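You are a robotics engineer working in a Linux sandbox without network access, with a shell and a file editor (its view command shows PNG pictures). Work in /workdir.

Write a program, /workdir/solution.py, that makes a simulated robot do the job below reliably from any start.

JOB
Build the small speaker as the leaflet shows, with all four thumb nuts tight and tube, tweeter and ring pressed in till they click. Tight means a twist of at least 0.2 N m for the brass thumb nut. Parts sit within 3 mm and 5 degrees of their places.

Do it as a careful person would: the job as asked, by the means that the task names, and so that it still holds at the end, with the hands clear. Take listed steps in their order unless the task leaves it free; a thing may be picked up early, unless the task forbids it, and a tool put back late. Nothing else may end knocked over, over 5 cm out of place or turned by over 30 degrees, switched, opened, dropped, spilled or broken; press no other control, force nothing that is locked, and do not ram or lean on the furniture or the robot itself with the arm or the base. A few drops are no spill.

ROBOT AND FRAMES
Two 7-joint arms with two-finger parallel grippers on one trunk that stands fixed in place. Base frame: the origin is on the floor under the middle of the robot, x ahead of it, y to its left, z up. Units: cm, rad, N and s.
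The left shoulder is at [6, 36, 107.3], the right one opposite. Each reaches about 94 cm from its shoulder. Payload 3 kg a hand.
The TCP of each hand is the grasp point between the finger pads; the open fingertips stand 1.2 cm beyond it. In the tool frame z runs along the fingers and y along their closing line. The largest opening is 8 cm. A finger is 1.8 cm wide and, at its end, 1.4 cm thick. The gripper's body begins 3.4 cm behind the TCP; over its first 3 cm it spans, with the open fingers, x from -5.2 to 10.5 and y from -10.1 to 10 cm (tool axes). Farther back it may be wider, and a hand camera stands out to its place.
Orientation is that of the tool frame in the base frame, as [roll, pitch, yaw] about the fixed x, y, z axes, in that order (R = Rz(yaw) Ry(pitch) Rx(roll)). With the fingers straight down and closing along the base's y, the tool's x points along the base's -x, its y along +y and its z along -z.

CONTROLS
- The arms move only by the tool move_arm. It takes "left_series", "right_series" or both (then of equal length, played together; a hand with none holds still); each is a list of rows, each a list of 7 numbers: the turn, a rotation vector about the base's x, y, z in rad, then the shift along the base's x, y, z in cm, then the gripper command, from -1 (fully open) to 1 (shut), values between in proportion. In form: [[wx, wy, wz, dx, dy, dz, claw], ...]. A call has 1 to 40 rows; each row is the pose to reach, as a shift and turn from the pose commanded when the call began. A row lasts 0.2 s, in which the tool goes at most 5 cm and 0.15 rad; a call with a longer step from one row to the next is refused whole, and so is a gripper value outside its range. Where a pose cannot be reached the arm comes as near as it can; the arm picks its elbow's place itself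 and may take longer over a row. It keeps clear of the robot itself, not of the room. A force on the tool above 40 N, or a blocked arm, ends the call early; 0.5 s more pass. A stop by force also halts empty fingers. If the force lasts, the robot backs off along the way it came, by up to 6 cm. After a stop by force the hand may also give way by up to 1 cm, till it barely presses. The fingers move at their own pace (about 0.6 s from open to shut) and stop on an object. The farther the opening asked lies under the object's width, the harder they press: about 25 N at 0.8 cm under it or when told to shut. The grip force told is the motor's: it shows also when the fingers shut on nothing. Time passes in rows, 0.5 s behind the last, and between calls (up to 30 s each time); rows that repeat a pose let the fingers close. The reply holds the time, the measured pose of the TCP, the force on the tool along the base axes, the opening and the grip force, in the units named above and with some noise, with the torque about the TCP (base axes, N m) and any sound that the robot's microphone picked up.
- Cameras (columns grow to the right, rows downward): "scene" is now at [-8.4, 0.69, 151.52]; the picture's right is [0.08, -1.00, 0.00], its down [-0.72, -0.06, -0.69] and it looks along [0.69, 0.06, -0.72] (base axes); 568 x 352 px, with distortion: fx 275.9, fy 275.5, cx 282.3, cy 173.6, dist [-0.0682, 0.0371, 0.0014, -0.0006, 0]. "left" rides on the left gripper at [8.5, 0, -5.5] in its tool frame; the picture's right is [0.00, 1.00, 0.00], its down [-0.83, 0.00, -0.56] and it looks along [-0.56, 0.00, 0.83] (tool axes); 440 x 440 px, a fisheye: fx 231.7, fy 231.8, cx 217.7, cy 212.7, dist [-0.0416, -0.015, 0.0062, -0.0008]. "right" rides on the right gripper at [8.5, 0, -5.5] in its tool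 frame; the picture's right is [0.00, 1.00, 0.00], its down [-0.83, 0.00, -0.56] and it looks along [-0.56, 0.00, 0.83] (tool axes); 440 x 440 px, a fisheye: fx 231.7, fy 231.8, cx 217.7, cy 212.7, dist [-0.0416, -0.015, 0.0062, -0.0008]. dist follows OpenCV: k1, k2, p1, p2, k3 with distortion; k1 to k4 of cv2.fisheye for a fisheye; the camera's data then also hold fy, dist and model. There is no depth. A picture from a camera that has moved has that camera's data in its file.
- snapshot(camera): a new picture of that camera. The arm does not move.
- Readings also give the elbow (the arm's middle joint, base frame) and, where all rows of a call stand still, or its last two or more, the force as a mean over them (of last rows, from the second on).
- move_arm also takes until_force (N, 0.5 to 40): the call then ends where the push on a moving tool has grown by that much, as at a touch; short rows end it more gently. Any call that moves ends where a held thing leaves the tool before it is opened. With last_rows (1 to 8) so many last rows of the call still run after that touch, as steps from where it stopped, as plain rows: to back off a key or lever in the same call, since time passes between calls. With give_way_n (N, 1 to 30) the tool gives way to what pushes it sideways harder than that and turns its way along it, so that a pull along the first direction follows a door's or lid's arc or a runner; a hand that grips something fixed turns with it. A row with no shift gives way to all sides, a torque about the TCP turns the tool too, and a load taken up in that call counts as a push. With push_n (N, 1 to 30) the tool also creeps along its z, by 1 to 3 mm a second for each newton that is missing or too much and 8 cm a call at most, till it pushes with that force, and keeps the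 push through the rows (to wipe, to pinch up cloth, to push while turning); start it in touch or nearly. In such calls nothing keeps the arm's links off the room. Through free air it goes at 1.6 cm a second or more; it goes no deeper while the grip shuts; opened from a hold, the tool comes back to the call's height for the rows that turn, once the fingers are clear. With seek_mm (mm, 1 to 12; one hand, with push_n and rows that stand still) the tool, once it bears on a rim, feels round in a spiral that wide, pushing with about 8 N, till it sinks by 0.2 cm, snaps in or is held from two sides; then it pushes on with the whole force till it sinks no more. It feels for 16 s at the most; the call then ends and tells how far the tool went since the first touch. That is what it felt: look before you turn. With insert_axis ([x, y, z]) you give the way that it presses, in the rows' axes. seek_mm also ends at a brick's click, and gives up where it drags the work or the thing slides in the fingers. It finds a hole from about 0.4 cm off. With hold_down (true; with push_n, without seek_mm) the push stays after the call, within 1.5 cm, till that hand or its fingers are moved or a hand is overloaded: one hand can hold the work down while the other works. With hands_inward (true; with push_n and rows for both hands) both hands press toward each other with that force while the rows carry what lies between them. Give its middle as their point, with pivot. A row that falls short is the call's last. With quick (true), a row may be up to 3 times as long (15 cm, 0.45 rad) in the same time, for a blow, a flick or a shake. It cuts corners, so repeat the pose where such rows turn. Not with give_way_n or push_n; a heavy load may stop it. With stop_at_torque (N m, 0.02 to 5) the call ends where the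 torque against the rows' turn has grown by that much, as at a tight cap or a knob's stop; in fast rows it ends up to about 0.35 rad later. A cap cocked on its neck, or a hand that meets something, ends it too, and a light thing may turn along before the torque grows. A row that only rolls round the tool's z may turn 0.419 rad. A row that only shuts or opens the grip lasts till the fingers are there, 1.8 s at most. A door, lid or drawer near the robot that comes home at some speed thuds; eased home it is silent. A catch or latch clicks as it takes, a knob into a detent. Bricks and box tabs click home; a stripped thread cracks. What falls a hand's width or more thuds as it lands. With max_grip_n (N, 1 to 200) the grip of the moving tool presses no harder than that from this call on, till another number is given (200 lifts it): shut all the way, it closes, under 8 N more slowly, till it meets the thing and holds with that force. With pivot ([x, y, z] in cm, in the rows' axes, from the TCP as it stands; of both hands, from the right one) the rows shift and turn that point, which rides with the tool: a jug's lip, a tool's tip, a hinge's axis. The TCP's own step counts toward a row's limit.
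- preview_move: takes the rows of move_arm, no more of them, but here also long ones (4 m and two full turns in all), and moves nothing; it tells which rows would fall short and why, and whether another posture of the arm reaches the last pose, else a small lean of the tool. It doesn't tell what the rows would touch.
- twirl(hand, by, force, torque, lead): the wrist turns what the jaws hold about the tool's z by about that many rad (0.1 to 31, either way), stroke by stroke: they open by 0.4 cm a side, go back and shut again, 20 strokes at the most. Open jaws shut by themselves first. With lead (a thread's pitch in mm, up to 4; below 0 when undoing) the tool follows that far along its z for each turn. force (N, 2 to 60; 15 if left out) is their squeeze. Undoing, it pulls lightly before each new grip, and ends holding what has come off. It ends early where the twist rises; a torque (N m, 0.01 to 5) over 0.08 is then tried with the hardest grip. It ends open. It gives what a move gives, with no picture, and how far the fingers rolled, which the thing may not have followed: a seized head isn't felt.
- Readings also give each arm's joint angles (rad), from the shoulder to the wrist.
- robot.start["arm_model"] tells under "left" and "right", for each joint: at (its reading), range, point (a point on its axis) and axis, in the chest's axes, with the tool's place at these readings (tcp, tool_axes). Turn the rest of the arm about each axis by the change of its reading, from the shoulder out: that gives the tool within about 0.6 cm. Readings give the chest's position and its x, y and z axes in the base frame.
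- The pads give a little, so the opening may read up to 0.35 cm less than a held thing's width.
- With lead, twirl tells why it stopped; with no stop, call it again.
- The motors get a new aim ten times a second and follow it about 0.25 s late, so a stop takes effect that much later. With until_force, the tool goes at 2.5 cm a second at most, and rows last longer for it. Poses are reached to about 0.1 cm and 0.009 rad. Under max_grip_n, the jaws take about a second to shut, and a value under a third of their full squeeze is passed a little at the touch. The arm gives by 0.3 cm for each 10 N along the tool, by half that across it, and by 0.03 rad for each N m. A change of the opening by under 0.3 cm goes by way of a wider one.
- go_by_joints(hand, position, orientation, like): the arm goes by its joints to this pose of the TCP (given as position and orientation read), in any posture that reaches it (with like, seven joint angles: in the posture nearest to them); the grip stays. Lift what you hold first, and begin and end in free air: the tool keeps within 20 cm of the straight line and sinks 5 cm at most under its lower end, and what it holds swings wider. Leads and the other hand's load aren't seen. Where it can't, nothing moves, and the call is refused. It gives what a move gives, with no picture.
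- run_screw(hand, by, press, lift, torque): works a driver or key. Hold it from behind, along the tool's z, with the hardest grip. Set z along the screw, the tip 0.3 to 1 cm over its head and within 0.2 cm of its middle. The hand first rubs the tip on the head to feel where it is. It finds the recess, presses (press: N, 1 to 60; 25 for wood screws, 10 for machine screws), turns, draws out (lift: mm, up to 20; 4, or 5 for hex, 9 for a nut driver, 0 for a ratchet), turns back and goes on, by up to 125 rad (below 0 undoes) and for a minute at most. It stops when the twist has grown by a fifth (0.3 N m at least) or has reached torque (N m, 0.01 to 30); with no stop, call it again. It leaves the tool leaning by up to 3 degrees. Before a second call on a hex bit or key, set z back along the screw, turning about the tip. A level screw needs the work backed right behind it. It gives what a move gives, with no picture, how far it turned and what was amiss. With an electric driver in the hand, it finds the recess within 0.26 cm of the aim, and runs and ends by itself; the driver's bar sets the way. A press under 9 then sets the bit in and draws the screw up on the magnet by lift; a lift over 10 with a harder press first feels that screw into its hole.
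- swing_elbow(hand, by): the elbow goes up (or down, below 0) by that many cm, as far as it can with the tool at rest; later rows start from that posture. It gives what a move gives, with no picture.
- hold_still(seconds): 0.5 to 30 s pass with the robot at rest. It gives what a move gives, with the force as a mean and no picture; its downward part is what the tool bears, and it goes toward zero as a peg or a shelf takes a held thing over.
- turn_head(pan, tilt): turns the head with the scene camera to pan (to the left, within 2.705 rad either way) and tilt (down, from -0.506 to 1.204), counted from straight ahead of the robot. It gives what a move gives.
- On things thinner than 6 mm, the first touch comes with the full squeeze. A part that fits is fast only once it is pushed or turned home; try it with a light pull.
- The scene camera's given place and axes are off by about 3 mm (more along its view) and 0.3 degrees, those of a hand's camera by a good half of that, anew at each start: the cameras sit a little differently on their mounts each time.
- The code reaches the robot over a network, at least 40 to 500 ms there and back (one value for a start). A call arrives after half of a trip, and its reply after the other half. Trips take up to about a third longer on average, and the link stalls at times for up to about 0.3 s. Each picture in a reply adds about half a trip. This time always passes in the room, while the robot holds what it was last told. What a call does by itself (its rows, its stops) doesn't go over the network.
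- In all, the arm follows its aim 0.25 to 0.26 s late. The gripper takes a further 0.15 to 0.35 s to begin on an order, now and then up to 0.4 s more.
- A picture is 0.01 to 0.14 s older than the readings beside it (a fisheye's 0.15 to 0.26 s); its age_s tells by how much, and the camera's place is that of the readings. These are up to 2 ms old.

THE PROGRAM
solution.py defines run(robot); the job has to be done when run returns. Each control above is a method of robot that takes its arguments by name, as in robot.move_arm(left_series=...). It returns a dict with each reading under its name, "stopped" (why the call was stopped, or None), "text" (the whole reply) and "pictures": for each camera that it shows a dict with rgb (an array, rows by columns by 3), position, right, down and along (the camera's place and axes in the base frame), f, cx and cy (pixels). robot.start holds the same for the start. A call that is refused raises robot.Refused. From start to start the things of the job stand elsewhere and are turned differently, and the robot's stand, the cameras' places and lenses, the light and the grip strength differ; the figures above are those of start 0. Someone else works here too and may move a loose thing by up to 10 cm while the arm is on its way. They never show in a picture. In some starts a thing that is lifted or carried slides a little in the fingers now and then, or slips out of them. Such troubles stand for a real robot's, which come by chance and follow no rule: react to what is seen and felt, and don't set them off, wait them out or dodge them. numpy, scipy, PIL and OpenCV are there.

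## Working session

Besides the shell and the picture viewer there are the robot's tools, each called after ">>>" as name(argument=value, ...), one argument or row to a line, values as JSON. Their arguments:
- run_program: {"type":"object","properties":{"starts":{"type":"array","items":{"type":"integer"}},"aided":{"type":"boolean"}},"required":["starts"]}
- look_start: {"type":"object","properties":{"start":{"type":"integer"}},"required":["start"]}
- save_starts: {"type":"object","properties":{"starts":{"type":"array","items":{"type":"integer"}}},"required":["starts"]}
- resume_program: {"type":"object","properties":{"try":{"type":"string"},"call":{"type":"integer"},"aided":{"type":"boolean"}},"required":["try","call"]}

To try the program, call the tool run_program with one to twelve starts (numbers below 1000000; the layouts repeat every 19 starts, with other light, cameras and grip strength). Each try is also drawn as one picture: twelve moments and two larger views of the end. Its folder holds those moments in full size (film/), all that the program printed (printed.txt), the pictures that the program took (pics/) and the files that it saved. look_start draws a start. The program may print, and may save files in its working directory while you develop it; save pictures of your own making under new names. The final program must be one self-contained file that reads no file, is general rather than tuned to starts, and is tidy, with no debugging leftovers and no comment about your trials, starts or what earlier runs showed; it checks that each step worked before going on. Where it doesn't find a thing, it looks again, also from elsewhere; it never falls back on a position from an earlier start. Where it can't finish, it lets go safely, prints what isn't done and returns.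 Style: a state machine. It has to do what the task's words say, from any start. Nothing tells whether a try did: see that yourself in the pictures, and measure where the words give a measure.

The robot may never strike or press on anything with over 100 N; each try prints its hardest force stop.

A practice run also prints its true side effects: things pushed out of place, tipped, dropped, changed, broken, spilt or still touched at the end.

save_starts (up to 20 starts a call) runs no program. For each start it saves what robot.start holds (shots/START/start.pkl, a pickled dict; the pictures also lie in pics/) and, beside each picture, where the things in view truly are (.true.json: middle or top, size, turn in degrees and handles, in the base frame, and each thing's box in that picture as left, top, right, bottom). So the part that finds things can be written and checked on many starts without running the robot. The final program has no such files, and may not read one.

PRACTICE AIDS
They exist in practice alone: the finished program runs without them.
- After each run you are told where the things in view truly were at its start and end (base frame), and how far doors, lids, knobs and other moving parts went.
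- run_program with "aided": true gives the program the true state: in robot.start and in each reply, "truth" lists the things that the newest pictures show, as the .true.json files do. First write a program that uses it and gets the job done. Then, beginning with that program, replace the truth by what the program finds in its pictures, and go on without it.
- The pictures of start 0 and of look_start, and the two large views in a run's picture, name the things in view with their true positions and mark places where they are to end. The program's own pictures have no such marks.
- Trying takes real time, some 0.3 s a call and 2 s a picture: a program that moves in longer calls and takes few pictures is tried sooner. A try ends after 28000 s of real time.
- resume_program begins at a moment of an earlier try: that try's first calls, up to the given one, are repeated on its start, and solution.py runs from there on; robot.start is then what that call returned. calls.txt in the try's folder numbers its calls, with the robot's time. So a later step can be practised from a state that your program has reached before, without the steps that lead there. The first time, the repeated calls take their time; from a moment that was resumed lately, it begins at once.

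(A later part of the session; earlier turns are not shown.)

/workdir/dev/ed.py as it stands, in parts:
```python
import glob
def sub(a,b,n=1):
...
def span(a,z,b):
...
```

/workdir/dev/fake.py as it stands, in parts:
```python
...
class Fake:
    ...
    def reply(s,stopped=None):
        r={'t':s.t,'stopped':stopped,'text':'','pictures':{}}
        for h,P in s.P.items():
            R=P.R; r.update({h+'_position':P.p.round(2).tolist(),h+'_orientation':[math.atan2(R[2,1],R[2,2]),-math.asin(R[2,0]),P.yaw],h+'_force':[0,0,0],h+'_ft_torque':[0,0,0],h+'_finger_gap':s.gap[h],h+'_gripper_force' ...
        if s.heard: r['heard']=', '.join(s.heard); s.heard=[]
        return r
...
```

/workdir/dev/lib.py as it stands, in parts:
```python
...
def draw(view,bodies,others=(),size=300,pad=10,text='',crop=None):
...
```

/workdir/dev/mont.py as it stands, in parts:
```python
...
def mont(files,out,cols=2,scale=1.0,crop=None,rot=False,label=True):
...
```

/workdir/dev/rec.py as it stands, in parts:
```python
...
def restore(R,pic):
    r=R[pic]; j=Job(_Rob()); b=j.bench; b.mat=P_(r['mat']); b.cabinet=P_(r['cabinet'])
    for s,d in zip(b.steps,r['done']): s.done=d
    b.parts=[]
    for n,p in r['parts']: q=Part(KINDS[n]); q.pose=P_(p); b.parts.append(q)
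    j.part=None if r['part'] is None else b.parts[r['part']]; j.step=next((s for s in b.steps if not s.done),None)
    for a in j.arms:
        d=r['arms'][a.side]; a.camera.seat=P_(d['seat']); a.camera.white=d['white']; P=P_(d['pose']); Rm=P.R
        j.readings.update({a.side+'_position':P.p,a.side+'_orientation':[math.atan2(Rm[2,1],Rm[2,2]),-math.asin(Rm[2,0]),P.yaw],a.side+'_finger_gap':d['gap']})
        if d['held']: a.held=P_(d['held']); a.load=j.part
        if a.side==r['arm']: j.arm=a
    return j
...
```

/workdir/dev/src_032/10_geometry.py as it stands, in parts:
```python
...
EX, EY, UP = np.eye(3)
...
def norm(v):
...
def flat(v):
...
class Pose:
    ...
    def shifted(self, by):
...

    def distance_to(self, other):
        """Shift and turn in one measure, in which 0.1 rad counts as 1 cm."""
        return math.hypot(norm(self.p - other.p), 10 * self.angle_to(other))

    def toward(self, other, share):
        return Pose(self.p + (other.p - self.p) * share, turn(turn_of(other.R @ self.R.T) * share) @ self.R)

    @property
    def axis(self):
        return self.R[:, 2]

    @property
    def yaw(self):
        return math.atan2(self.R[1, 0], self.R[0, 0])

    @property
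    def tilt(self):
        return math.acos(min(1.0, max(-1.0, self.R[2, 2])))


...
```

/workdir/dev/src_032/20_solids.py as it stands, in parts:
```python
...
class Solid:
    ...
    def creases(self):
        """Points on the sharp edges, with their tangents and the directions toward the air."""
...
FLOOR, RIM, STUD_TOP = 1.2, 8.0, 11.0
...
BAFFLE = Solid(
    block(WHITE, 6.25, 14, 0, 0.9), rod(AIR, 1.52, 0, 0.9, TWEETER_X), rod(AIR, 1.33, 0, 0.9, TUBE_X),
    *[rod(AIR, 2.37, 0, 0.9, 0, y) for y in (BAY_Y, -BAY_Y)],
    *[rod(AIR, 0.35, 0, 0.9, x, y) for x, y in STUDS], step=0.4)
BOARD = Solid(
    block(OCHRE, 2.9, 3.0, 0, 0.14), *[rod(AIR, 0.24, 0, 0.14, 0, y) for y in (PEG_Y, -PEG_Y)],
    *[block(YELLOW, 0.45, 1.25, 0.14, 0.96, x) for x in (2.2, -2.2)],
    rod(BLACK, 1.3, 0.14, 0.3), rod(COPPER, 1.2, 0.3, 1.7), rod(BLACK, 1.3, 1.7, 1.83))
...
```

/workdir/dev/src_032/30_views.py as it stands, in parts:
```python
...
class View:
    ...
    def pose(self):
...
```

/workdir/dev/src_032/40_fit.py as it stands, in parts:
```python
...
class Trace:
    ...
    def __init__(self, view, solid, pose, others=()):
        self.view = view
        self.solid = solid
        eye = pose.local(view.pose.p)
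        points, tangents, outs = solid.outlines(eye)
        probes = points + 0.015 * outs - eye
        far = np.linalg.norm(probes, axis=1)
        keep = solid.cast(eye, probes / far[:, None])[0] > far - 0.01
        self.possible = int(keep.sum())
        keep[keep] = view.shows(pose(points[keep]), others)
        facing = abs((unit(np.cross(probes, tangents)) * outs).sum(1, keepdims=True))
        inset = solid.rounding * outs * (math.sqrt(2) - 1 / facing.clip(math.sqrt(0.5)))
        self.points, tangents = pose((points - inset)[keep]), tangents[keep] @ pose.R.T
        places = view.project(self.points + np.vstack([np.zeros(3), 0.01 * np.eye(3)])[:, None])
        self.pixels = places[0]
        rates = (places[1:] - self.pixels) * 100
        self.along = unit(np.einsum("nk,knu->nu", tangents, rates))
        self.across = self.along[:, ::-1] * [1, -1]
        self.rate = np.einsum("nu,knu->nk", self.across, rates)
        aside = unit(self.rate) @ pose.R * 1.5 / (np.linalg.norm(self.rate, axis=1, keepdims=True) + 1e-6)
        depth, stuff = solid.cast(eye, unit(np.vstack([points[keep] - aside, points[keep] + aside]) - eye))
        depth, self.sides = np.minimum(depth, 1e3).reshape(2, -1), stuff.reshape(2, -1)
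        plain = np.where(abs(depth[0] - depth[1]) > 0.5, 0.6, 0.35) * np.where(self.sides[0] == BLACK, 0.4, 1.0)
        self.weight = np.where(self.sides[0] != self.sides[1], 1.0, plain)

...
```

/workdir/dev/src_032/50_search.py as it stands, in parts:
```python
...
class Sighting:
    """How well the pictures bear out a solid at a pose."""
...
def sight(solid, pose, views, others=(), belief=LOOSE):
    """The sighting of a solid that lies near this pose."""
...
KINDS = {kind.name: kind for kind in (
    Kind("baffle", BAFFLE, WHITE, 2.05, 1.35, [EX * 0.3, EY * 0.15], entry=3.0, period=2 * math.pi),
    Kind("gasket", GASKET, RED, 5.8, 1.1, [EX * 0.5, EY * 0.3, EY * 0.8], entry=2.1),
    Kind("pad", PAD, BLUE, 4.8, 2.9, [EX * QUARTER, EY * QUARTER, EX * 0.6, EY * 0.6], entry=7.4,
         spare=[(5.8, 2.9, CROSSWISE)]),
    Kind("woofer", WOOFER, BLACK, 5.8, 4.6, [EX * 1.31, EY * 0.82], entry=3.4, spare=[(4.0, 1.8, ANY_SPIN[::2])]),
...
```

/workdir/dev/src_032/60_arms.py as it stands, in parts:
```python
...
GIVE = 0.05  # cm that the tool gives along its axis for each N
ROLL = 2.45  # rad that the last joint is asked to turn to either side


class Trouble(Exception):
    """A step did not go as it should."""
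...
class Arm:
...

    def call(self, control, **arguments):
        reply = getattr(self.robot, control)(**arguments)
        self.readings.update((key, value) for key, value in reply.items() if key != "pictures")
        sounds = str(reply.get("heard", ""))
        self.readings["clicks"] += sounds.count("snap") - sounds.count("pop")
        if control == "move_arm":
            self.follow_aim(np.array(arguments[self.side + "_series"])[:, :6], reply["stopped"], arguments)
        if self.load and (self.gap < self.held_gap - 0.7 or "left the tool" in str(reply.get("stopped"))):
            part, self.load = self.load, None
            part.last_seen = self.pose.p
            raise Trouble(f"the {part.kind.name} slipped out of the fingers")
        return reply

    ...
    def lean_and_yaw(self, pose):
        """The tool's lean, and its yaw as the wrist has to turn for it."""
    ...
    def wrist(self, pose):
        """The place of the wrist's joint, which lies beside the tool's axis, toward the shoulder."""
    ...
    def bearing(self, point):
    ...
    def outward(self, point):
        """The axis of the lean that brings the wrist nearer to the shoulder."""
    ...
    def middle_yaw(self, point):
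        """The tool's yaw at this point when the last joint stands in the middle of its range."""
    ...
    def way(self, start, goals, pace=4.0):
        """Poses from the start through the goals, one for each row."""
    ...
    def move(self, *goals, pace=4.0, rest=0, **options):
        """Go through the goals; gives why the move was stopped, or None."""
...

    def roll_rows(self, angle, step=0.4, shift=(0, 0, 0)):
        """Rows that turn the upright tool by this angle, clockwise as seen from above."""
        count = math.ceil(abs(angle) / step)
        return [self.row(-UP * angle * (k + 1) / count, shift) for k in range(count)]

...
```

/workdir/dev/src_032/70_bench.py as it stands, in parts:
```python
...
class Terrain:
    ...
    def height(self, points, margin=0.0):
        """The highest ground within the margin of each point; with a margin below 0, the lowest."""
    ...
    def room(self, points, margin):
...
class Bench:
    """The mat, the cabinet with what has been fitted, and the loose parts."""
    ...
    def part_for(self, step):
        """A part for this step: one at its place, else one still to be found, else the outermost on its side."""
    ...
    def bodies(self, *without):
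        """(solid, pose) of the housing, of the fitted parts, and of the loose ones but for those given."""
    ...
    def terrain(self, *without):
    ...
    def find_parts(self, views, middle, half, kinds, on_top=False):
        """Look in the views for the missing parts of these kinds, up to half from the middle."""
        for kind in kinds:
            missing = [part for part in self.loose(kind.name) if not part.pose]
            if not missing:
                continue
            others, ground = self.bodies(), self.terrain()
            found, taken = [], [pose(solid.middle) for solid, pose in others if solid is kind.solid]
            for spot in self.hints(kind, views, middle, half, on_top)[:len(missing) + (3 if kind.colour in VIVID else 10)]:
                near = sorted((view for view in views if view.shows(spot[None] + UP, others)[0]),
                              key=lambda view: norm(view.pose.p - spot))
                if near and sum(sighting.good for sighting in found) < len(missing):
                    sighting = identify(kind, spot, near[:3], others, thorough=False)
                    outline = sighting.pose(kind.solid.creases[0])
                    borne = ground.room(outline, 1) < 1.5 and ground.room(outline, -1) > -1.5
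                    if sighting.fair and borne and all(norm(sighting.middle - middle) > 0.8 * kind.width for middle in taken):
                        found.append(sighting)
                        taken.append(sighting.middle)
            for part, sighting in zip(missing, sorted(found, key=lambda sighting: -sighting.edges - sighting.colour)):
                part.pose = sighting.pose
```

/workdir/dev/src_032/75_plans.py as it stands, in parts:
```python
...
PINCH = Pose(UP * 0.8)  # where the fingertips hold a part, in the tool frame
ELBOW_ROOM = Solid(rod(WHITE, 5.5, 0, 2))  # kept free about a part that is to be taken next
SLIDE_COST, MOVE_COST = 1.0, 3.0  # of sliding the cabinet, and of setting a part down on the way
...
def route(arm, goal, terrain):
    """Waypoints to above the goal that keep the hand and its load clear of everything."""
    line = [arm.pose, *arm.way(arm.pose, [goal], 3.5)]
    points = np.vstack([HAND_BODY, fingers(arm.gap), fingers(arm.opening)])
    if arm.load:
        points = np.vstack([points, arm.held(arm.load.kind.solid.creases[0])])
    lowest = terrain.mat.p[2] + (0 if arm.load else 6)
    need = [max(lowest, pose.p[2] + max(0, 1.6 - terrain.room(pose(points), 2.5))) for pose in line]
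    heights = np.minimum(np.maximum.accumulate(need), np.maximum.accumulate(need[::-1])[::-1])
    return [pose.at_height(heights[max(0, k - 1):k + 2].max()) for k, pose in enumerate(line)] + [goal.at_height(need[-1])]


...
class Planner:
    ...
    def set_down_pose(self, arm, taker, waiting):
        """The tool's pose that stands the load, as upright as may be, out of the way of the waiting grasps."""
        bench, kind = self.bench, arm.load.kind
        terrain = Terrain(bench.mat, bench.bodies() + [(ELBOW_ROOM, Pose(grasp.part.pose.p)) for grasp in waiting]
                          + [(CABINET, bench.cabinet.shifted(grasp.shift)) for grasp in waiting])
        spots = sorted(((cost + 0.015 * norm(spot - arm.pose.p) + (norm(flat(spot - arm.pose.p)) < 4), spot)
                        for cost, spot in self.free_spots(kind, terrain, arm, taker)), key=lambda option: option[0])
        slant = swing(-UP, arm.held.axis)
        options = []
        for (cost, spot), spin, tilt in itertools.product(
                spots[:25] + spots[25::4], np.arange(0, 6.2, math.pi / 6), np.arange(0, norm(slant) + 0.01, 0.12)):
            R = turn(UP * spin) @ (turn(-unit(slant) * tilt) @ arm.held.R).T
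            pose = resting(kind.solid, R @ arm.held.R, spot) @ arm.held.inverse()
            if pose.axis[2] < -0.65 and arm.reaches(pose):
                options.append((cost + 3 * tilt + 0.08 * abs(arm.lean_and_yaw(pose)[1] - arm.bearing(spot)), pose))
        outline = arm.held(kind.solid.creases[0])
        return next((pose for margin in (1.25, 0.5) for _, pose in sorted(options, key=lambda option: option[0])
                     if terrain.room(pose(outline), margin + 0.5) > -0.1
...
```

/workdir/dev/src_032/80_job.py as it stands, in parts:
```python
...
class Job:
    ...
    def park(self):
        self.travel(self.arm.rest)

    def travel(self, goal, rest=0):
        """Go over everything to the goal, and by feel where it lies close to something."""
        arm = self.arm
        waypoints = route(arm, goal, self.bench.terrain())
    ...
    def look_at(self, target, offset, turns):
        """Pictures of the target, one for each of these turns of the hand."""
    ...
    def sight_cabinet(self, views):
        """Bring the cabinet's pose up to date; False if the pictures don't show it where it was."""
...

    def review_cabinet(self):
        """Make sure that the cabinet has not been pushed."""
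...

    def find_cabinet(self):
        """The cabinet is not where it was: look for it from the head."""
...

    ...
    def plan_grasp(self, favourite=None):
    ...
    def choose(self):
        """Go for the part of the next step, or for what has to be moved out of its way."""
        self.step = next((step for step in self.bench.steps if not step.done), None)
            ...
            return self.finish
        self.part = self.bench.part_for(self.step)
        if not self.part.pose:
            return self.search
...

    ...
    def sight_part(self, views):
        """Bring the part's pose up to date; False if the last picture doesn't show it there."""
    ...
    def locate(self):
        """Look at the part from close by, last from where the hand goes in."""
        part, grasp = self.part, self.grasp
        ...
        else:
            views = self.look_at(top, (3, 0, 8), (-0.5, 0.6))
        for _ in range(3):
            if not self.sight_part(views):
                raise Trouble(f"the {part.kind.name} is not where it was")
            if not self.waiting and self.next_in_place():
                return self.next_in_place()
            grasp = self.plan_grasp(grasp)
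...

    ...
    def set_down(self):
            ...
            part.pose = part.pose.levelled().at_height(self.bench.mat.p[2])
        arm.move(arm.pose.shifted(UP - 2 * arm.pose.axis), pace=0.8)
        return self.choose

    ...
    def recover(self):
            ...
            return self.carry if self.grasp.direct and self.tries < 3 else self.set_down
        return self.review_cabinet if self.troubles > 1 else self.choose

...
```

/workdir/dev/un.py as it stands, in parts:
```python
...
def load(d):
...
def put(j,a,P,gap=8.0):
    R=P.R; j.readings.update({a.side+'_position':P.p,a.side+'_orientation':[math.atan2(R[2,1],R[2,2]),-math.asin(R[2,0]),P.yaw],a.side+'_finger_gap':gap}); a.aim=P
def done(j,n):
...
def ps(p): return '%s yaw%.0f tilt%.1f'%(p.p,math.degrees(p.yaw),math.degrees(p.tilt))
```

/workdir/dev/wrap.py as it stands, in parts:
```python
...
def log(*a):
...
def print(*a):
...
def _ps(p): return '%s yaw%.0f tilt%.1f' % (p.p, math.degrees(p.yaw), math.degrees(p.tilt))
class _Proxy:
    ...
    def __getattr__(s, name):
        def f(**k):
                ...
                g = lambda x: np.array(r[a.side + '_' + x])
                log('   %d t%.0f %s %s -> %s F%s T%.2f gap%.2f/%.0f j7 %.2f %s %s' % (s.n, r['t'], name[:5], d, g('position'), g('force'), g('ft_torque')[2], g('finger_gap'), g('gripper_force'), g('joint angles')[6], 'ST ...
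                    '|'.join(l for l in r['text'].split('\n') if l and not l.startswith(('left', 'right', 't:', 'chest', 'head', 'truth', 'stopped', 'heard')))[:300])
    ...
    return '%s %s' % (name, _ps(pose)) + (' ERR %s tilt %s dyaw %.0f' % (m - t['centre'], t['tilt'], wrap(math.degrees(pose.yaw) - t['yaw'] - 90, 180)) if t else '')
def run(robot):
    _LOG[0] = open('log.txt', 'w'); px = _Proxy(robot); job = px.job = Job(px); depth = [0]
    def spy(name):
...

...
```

View /tmp/m.png

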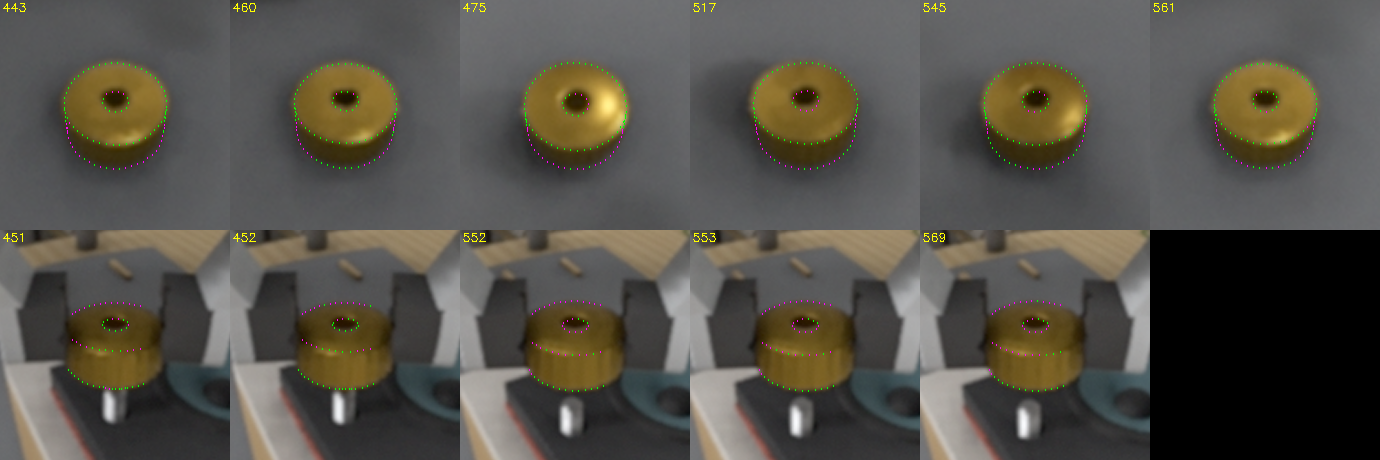

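```bash
cd /workdir/dev; python - <<'E'
from ed import *
# A posture
sub('''ROLL = 2.45  # rad that the last joint is asked to turn to either side
''','''ROLL = 2.45  # rad that the last joint is asked to turn to either side
ELBOW_UP = [-0.1, -0.6, 0.0, 2.6, 0.0, 1.1, -0.1]  # joint angles of an arm at rest
''')
sub('''    def call(self, control, **arguments):
''','''    @property
    def splay(self):
        """How far the elbow has drifted aside from the upright plane through shoulder and wrist."""
        return abs((self.readings[self.side + "_elbow"] - self.shoulder) @ self.outward(self.wrist(self.pose)))

    def call(self, control, **arguments):
''')
sub('''    def roll_rows(self, angle''','''    def raise_elbow(self):
        """At rest, turn the elbow back on top, where the shoulder has room to turn both ways."""
        with contextlib.suppress(self.robot.Refused):
            self.call("go_by_joints", hand=self.side, position=self.readings[self.side + "_position"],
                      orientation=self.readings[self.side + "_orientation"], like=ELBOW_UP)
            self.aim, self.doubt = self.pose, 0.5

    def roll_rows(self, angle''')
sub('''        self.travel(self.arm.rest)

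''','''        self.travel(self.arm.rest)
        if self.arm.splay > 7:
            self.arm.raise_elbow()

''')
sub('''        self.part = self.bench.part_for(self.step)
        if not self.part.pose:''','''        if self.arm.splay > 14:
            self.park()
        lost = [part for part in self.bench.parts if not part.pose and part.last_seen is not None]
        self.part = lost[0] if lost else self.bench.part_for(self.step)
        if not self.part.pose:''')
sub('''"""Go for the part of the next step, or for what has to be moved out of its way."""''','''"""Go for a part just lost, else for that of the next step or for what has to be moved out of its way."""''')
# B neighbours
sub('''                part.pose = sighting.pose
''','''                part.pose = sighting.pose

    def follow_parts(self, views, middle, *without):
        """Find anew those parts about the middle whose places the views show empty."""
        for part in self.parts:
            solid, before = part.kind.solid, part.pose
            if not before or part in without or solid is BAFFLE or norm(flat(before.p - middle)) > 20:
                continue
            seen = sight(solid, before, views, self.bodies(part))
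            if seen.shown > 0.6 and not seen.fair or seen.good and norm(seen.middle - before(solid.middle)) > 0.5:
                part.pose = None
                self.find_parts(views, before.p, 12, [part.kind])
                part.pose = part.pose or before
''')
span('''    def review_cabinet(self):''','''    def find_cabinet''','''    def review(self):
        """Make sure that nothing has come into the hand's way, and that the cabinet has not been pushed."""
        bench = self.bench
        spot = np.append(self.arm.pose.p[:2], bench.terrain().height(self.arm.pose.p, 1.5))
        views = self.look_at(spot, (5, 0, 16), (-0.5, 0.7))
        bench.follow_parts(views, spot)
        bench.find_parts(views, spot, 12, KINDS.values())
        views = self.look_at(bench.cabinet(UP * RIM), (5, 0, 16), [0])
        return self.choose if self.sight_cabinet(views) else self.find_cabinet

''')
sub("self.review_cabinet if","self.review if")
sub('''            views = self.look_at(top, (3, 0, 8), (-0.5, 0.6))
        for _ in range(3):
            if not self.sight_part(views):
                raise Trouble(f"the {part.kind.name} is not where it was")
''','''            views = self.look_at(top, (3, 0, 8), (-0.5, 0.6))
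        for _ in range(3):
            if not self.sight_part(views):
                raise Trouble(f"the {part.kind.name} is not where it was")
            self.bench.follow_parts(views, part.pose.p, part)
''')
sub('"""Look at the part from close by, last from where the hand goes in."""','"""Look at the part and its neighbours from close by, last from where the hand goes in."""')
# C set-down
sub('''        arm.move(arm.pose.shifted(UP - 2 * arm.pose.axis), pace=0.8)
''','''        depth = 1.2 - arm.held(part.kind.solid.creases[0])[:, 2].min()
        arm.move(arm.pose.shifted(-arm.pose.axis * (depth + 1.2)), pace=0.6)
''')
sub('''                options.append((cost + 3 * tilt + 0.08 * abs(arm.lean_and_yaw(pose)[1] - arm.bearing(spot)), pose))
''','''                yaw = arm.lean_and_yaw(pose)[1]
                # A part that may fall back is laid so that the hand can then take it the other way round.
                one_way = tilt > 0.4 and abs(yaw - arm.middle_yaw(spot)) < 1
                options.append((cost + 3 * tilt + one_way + 0.08 * abs(yaw - arm.bearing(spot)), pose))
''')
# D safe descent
sub('''    """Waypoints to above the goal that keep the hand and its load clear of everything."""''','''    """Waypoints to above the goal that keep the hand and its load clear of everything.

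    They also pass over any part that lies unknown, but a load is not lifted higher for that."""''')
span('''    lowest = terrain.mat.p[2] + (0 if arm.load else 6)''','''    heights = np.minimum(np.max''','''    need = [pose.p[2] + max(0, 1.6 - terrain.room(pose(points), 2.5)) for pose in line]
    safe = [terrain.mat.p[2] + TALLEST - (points @ pose.R[2]).min() for pose in line]
    need = np.maximum(need, np.minimum(safe, np.maximum.accumulate(need)) if arm.load else safe)
''')
sub('''ELBOW_ROOM = Solid''','''TALLEST = 5.6  # cm that a loose part stands above the mat
ELBOW_ROOM = Solid''')
sub('''        self.possible = int(keep.sum())
''','')
s=open('fake.py').read()
s=s.replace("h+'_force':[0,0,0],","h+'_elbow':(s.arm[h].shoulder+UP*30).tolist(),h+'_force':[0,0,0],"); open('fake.py','w').write(s)
s=open('rec.py').read()
s=s.replace("a.side+'_finger_gap':d['gap']}","a.side+'_finger_gap':d['gap'],a.side+'_elbow':a.shoulder}"); open('rec.py','w').write(s)
s=open('un.py').read()
s=s.replace("a.side+'_finger_gap':gap}","a.side+'_finger_gap':gap,a.side+'_elbow':a.shoulder}"); open('un.py','w').write(s)
s=open('wrap.py').read()
s=s.replace("j7 %.2f %s %s'","j7 %.2f sp%.0f %s %s'").replace("g('joint angles')[6], 'STOP","g('joint angles')[6], abs((g('elbow') - a.shoulder) @ a.outward(g('position'))), 'STOP")
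s=s.replace("def run(robot):\n","""_fp = Bench.follow_parts
def _follow(self, views, *a):
    old = [p.pose for p in self.parts]; t = _time.process_time(); _fp(self, views, *a)
    log('      follow cpu %.1f' % (_time.process_time() - t), *['FOLLOWED %s %s -> %s' % (p.kind.name, o and _ps(o), _ps(p.pose)) for p, o in zip(self.parts, old) if p.pose is not o])
Bench.follow_parts = _follow
def run(robot):
"""); open('wrap.py','w').write(s)
E
cat > t_f.py <<'E'
from un import *
j,V=load('/workdir/runs/033_start313'); b=j.bench; done(j,0); old=[p.pose for p in b.parts]
for pics in ((54,57),(65,67),(79,81),(91,93),(99,101)):
    for p,o in zip(b.parts,old): p.pose=o
    vs=[V(k) for k in pics]; s=sight(BOARD,j.part.pose,vs,b.bodies(j.part)); l=Sighting(BOARD,s.pose,vs[-1:],b.bodies(j.part)); ok=j.sight_part(vs); t=time.time(); b.follow_parts(vs,old[0].p,j.part)
    print(pics,ok,'e%.2f c%.2f last %.2f %.2f'%(s.edges,s.colour,l.edges,l.colour),'%.1fs'%(time.time()-t),[(p.kind.name,ps(p.pose)) for p,o in zip(b.parts,old) if p.pose and p.pose is not o])
    if ok: g=j.plan_grasp(); print('   ',g.arm.side,g.opening,g.direct,[x.kind.name for x in g.blockers])
mont([draw(V(k),[(BOARD,old[0])],size=300,pad=60) for k in (81,91,93,99)],'/tmp/m.png',4)
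E
OMP_NUM_THREADS=1 python t_f.py
```

```text
(54, 57) True e0.62 c0.87 last 0.58 0.87 3.1s [('board', '[57.936 22.865 73.86 ] yaw5 tilt0.0'), ('tube', '[57.52  17.012 73.893] yaw-0 tilt1.8')]
    right 4.4 False []
(65, 67) True e0.49 c0.72 last 0.42 0.62 1.7s [('board', '[57.861 22.874 73.86 ] yaw5 tilt0.0'), ('tube', '[57.84  17.107 74.007] yaw-0 tilt5.6')]
    right 4.4 False []
(79, 81) True e0.66 c0.88 last 0.65 0.87 2.6s [('board', '[57.901 22.86  73.86 ] yaw5 tilt0.0'), ('tube', '[57.479 16.955 73.696] yaw0 tilt0.8')]
    right 4.4 False []
(91, 93) False e0.42 c0.55 last 0.38 0.55 0.2s [('tube', '[57.399 16.867 73.878] yaw0 tilt1.2')]
(99, 101) True e0.69 c0.87 last 0.70 0.86 0.4s [('board', '[57.885 22.846 73.86 ] yaw5 tilt0.0'), ('nut', '[52.676 34.536 73.228] yaw0 tilt3.7'), ('tube', '[57.332 16.906 73.846] yaw-0 tilt0.9')]
    right 4.4 False []
```

```bash
cd /workdir && ls dev dev/src && wc -l dev/src/*.py && cat dev/build.py && python dev/build.py && wc -l solution.py
```

```text
dev:
a.py
b.py
build.py
cal.pkl
cal.py
cam.py
collect.py
cut.sh
data.py
e.py
ed.py
ends.py
errs.py
fake.py
fakes.sh
fin.py
fp.pkl
lib.py
mk.sh
mont.py
moves.py
pads.py
parts.py
rec.py
rr.sh
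src
src_021
src_026
src_032
t.py
t_bend.py
t_cab.py
t_cab2.py
t_close.py
t_dbg.py
t_f.py
t_far.py
t_in.py
t_n5.py
t_nut.py
t_nut2.py
t_nut3.py
t_pad.py
t_pad2.py
t_pad3.py
t_pad4.py
t_plan.py
t_prev.py
t_right.py
t_survey.py
t_tube.py
t_w.py
t_w2.py
t_w3.py
tab.py
tr.sh
un.py
wrap.py
x1.py
x2.py
x3.py
x4.py
x5.py
x6.py
x7.py
x8.py
xA.py
xB.py
xC.py
xD.py
x_base.py
xlib.py

dev/src:
10_geometry.py
20_solids.py
30_views.py
40_fit.py
50_search.py
60_arms.py
70_bench.py
75_plans.py
80_job.py
   104 dev/src/10_geometry.py
   189 dev/src/20_solids.py
   168 dev/src/30_views.py
   149 dev/src/40_fit.py
   182 dev/src/50_search.py
   191 dev/src/60_arms.py
   233 dev/src/70_bench.py
   329 dev/src/75_plans.py
   616 dev/src/80_job.py
  2161 total
import glob,sys
s=''.join(open(f).read() for f in sorted(glob.glob('/workdir/dev/src/*.py')))
if 'dev' in sys.argv: s+=open('/workdir/dev/wrap.py').read()+'_bi._quiet=1\n'+('_DROP=%s\n'%sys.argv[2] if sys.argv[2:] else '')
compile(s,'solution','exec'); open('/workdir/solution.py','w').write(s); print(len(s.split('\n')),'lines')
2162 lines
2161 solution.py
```

```bash
cd /workdir && diff -ru dev/src_032 dev/src | head -400
```

```text
diff -ru dev/src_032/40_fit.py dev/src/40_fit.py
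--- dev/src_032/40_fit.py	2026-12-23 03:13:29.965041763 +0000
+++ dev/src/40_fit.py	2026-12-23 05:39:00.093271373 +0000
@@ -14,7 +14,6 @@
         probes = points + 0.015 * outs - eye
         far = np.linalg.norm(probes, axis=1)
         keep = solid.cast(eye, probes / far[:, None])[0] > far - 0.01
-        self.possible = int(keep.sum())
         keep[keep] = view.shows(pose(points[keep]), others)
         facing = abs((unit(np.cross(probes, tangents)) * outs).sum(1, keepdims=True))
         inset = solid.rounding * outs * (math.sqrt(2) - 1 / facing.clip(math.sqrt(0.5)))
diff -ru dev/src_032/60_arms.py dev/src/60_arms.py
--- dev/src_032/60_arms.py	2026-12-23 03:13:29.965028913 +0000
+++ dev/src/60_arms.py	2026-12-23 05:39:00.073179729 +0000
@@ -5,6 +5,7 @@
 BACK_BEND = 0.38  # rad that the wrist is asked to bend up from the forearm's line
 GIVE = 0.05  # cm that the tool gives along its axis for each N
 ROLL = 2.45  # rad that the last joint is asked to turn to either side
+ELBOW_UP = [-0.1, -0.6, 0.0, 2.6, 0.0, 1.1, -0.1]  # joint angles of an arm at rest
 
 
 class Trouble(Exception):
@@ -52,6 +53,11 @@
         """The torque against a clockwise turn, as seen from above."""
         return self.readings[self.side + "_ft_torque"][2]
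 
+    @property
+    def splay(self):
+        """How far the elbow has drifted aside from the upright plane through shoulder and wrist."""
+        return abs((self.readings[self.side + "_elbow"] - self.shoulder) @ self.outward(self.wrist(self.pose)))
+
     def call(self, control, **arguments):
         reply = getattr(self.robot, control)(**arguments)
         self.readings.update((key, value) for key, value in reply.items() if key != "pictures")
@@ -160,6 +166,13 @@
         """Go toward the goal till something is touched."""
         return self.move(goal, pace=pace, until_force=force)
 
+    def raise_elbow(self):
+        """At rest, turn the elbow back on top, where the shoulder has room to turn both ways."""
+        with contextlib.suppress(self.robot.Refused):
+            self.call("go_by_joints", hand=self.side, position=self.readings[self.side + "_position"],
+                      orientation=self.readings[self.side + "_orientation"], like=ELBOW_UP)
+            self.aim, self.doubt = self.pose, 0.5
+
     def roll_rows(self, angle, step=0.4, shift=(0, 0, 0)):
         """Rows that turn the upright tool by this angle, clockwise as seen from above."""
         count = math.ceil(abs(angle) / step)
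diff -ru dev/src_032/70_bench.py dev/src/70_bench.py
--- dev/src_032/70_bench.py	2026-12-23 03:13:29.965055493 +0000
+++ dev/src/70_bench.py	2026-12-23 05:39:00.082706985 +0000
@@ -218,4 +218,16 @@
             for part, sighting in zip(missing, sorted(found, key=lambda sighting: -sighting.edges - sighting.colour)):
                 part.pose = sighting.pose
 
+    def follow_parts(self, views, middle, *without):
+        """Find anew those parts about the middle whose places the views show empty."""
+        for part in self.parts:
+            solid, before = part.kind.solid, part.pose
+            if not before or part in without or solid is BAFFLE or norm(flat(before.p - middle)) > 20:
+                continue
+            seen = sight(solid, before, views, self.bodies(part))
+            if seen.shown > 0.6 and not seen.fair or seen.good and norm(seen.middle - before(solid.middle)) > 0.5:
+                part.pose = None
+                self.find_parts(views, before.p, 12, [part.kind])
+                part.pose = part.pose or before
+
 
diff -ru dev/src_032/75_plans.py dev/src/75_plans.py
--- dev/src_032/75_plans.py	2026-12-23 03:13:29.965070883 +0000
+++ dev/src/75_plans.py	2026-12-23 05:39:00.089941201 +0000
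@@ -11,6 +11,7 @@
 HAND_BODY = lattice(hand_blocks(0)[8:])
 SHUT_FINGERS = lattice(hand_blocks(0.01)[:8])
 PINCH = Pose(UP * 0.8)  # where the fingertips hold a part, in the tool frame
+TALLEST = 5.6  # cm that a loose part stands above the mat
 ELBOW_ROOM = Solid(rod(WHITE, 5.5, 0, 2))  # kept free about a part that is to be taken next
 SLIDE_COST, MOVE_COST = 1.0, 3.0  # of sliding the cabinet, and of setting a part down on the way
 PASS_COST, SNATCH_COST = 7.0, 22.0  # of passing a part to the other hand, and of a rough grasp
@@ -28,13 +29,16 @@
 
 
 def route(arm, goal, terrain):
-    """Waypoints to above the goal that keep the hand and its load clear of everything."""
+    """Waypoints to above the goal that keep the hand and its load clear of everything.
+
+    They also pass over any part that lies unknown, but a load is not lifted higher for that."""
     line = [arm.pose, *arm.way(arm.pose, [goal], 3.5)]
     points = np.vstack([HAND_BODY, fingers(arm.gap), fingers(arm.opening)])
     if arm.load:
         points = np.vstack([points, arm.held(arm.load.kind.solid.creases[0])])
-    lowest = terrain.mat.p[2] + (0 if arm.load else 6)
-    need = [max(lowest, pose.p[2] + max(0, 1.6 - terrain.room(pose(points), 2.5))) for pose in line]
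+    need = [pose.p[2] + max(0, 1.6 - terrain.room(pose(points), 2.5)) for pose in line]
+    safe = [terrain.mat.p[2] + TALLEST - (points @ pose.R[2]).min() for pose in line]
+    need = np.maximum(need, np.minimum(safe, np.maximum.accumulate(need)) if arm.load else safe)
     heights = np.minimum(np.maximum.accumulate(need), np.maximum.accumulate(need[::-1])[::-1])
     return [pose.at_height(heights[max(0, k - 1):k + 2].max()) for k, pose in enumerate(line)] + [goal.at_height(need[-1])]
 
@@ -312,7 +316,10 @@
             R = turn(UP * spin) @ (turn(-unit(slant) * tilt) @ arm.held.R).T
             pose = resting(kind.solid, R @ arm.held.R, spot) @ arm.held.inverse()
             if pose.axis[2] < -0.65 and arm.reaches(pose):
-                options.append((cost + 3 * tilt + 0.08 * abs(arm.lean_and_yaw(pose)[1] - arm.bearing(spot)), pose))
+                yaw = arm.lean_and_yaw(pose)[1]
+                # A part that may fall back is laid so that the hand can then take it the other way round.
+                one_way = tilt > 0.4 and abs(yaw - arm.middle_yaw(spot)) < 1
+                options.append((cost + 3 * tilt + one_way + 0.08 * abs(yaw - arm.bearing(spot)), pose))
         outline = arm.held(kind.solid.creases[0])
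         return next((pose for margin in (1.25, 0.5) for _, pose in sorted(options, key=lambda option: option[0])
                      if terrain.room(pose(outline), margin + 0.5) > -0.1
diff -ru dev/src_032/80_job.py dev/src/80_job.py
--- dev/src_032/80_job.py	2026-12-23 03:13:29.965096113 +0000
+++ dev/src/80_job.py	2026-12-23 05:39:00.086541738 +0000
@@ -55,6 +55,8 @@
 
     def park(self):
         self.travel(self.arm.rest)
+        if self.arm.splay > 7:
+            self.arm.raise_elbow()
 
     def travel(self, goal, rest=0):
         """Go over everything to the goal, and by feel where it lies close to something."""
@@ -167,9 +169,14 @@
         bench.find_parts(views, bench.mat.p, TABLE, KINDS.values())
         return self.choose
 
-    def review_cabinet(self):
-        """Make sure that the cabinet has not been pushed."""
-        views = self.look_at(self.bench.cabinet(UP * RIM), (5, 0, 16), [0])
+    def review(self):
+        """Make sure that nothing has come into the hand's way, and that the cabinet has not been pushed."""
+        bench = self.bench
+        spot = np.append(self.arm.pose.p[:2], bench.terrain().height(self.arm.pose.p, 1.5))
+        views = self.look_at(spot, (5, 0, 16), (-0.5, 0.7))
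+        bench.follow_parts(views, spot)
+        bench.find_parts(views, spot, 12, KINDS.values())
+        views = self.look_at(bench.cabinet(UP * RIM), (5, 0, 16), [0])
         return self.choose if self.sight_cabinet(views) else self.find_cabinet
 
     def find_cabinet(self):
@@ -220,12 +227,15 @@
         return self.grasp
 
     def choose(self):
-        """Go for the part of the next step, or for what has to be moved out of its way."""
+        """Go for a part just lost, else for that of the next step or for what has to be moved out of its way."""
         self.step = next((step for step in self.bench.steps if not step.done), None)
         self.rounds += 1
         if not self.step or self.rounds > 2 * PATIENCE:
             return self.finish
-        self.part = self.bench.part_for(self.step)
+        if self.arm.splay > 14:
+            self.park()
+        lost = [part for part in self.bench.parts if not part.pose and part.last_seen is not None]
+        self.part = lost[0] if lost else self.bench.part_for(self.step)
         if not self.part.pose:
             return self.search
         self.waiting = []
@@ -294,7 +304,7 @@
         return None
 
     def locate(self):
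-        """Look at the part from close by, last from where the hand goes in."""
+        """Look at the part and its neighbours from close by, last from where the hand goes in."""
         part, grasp = self.part, self.grasp
         top = part.pose(part.kind.solid.middle) + UP * part.kind.solid.middle[2]
         self.use(grasp.arm if grasp else self.nearest_arm(top))
@@ -308,6 +318,7 @@
         for _ in range(3):
             if not self.sight_part(views):
                 raise Trouble(f"the {part.kind.name} is not where it was")
+            self.bench.follow_parts(views, part.pose.p, part)
             if not self.waiting and self.next_in_place():
                 return self.next_in_place()
             grasp = self.plan_grasp(grasp)
@@ -372,7 +383,8 @@
         self.let_go(1.5)
         if part.pose.tilt < 0.5:
             part.pose = part.pose.levelled().at_height(self.bench.mat.p[2])
-        arm.move(arm.pose.shifted(UP - 2 * arm.pose.axis), pace=0.8)
+        depth = 1.2 - arm.held(part.kind.solid.creases[0])[:, 2].min()
+        arm.move(arm.pose.shifted(-arm.pose.axis * (depth + 1.2)), pace=0.6)
         return self.choose
 
     # ---- states: fitting a part
@@ -584,7 +596,7 @@
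         self.tries += 1
         if arm.load:
             return self.carry if self.grasp.direct and self.tries < 3 else self.set_down
-        return self.review_cabinet if self.troubles > 1 else self.choose
+        return self.review if self.troubles > 1 else self.choose
 
     def finish(self):
         if self.arm.load:
```

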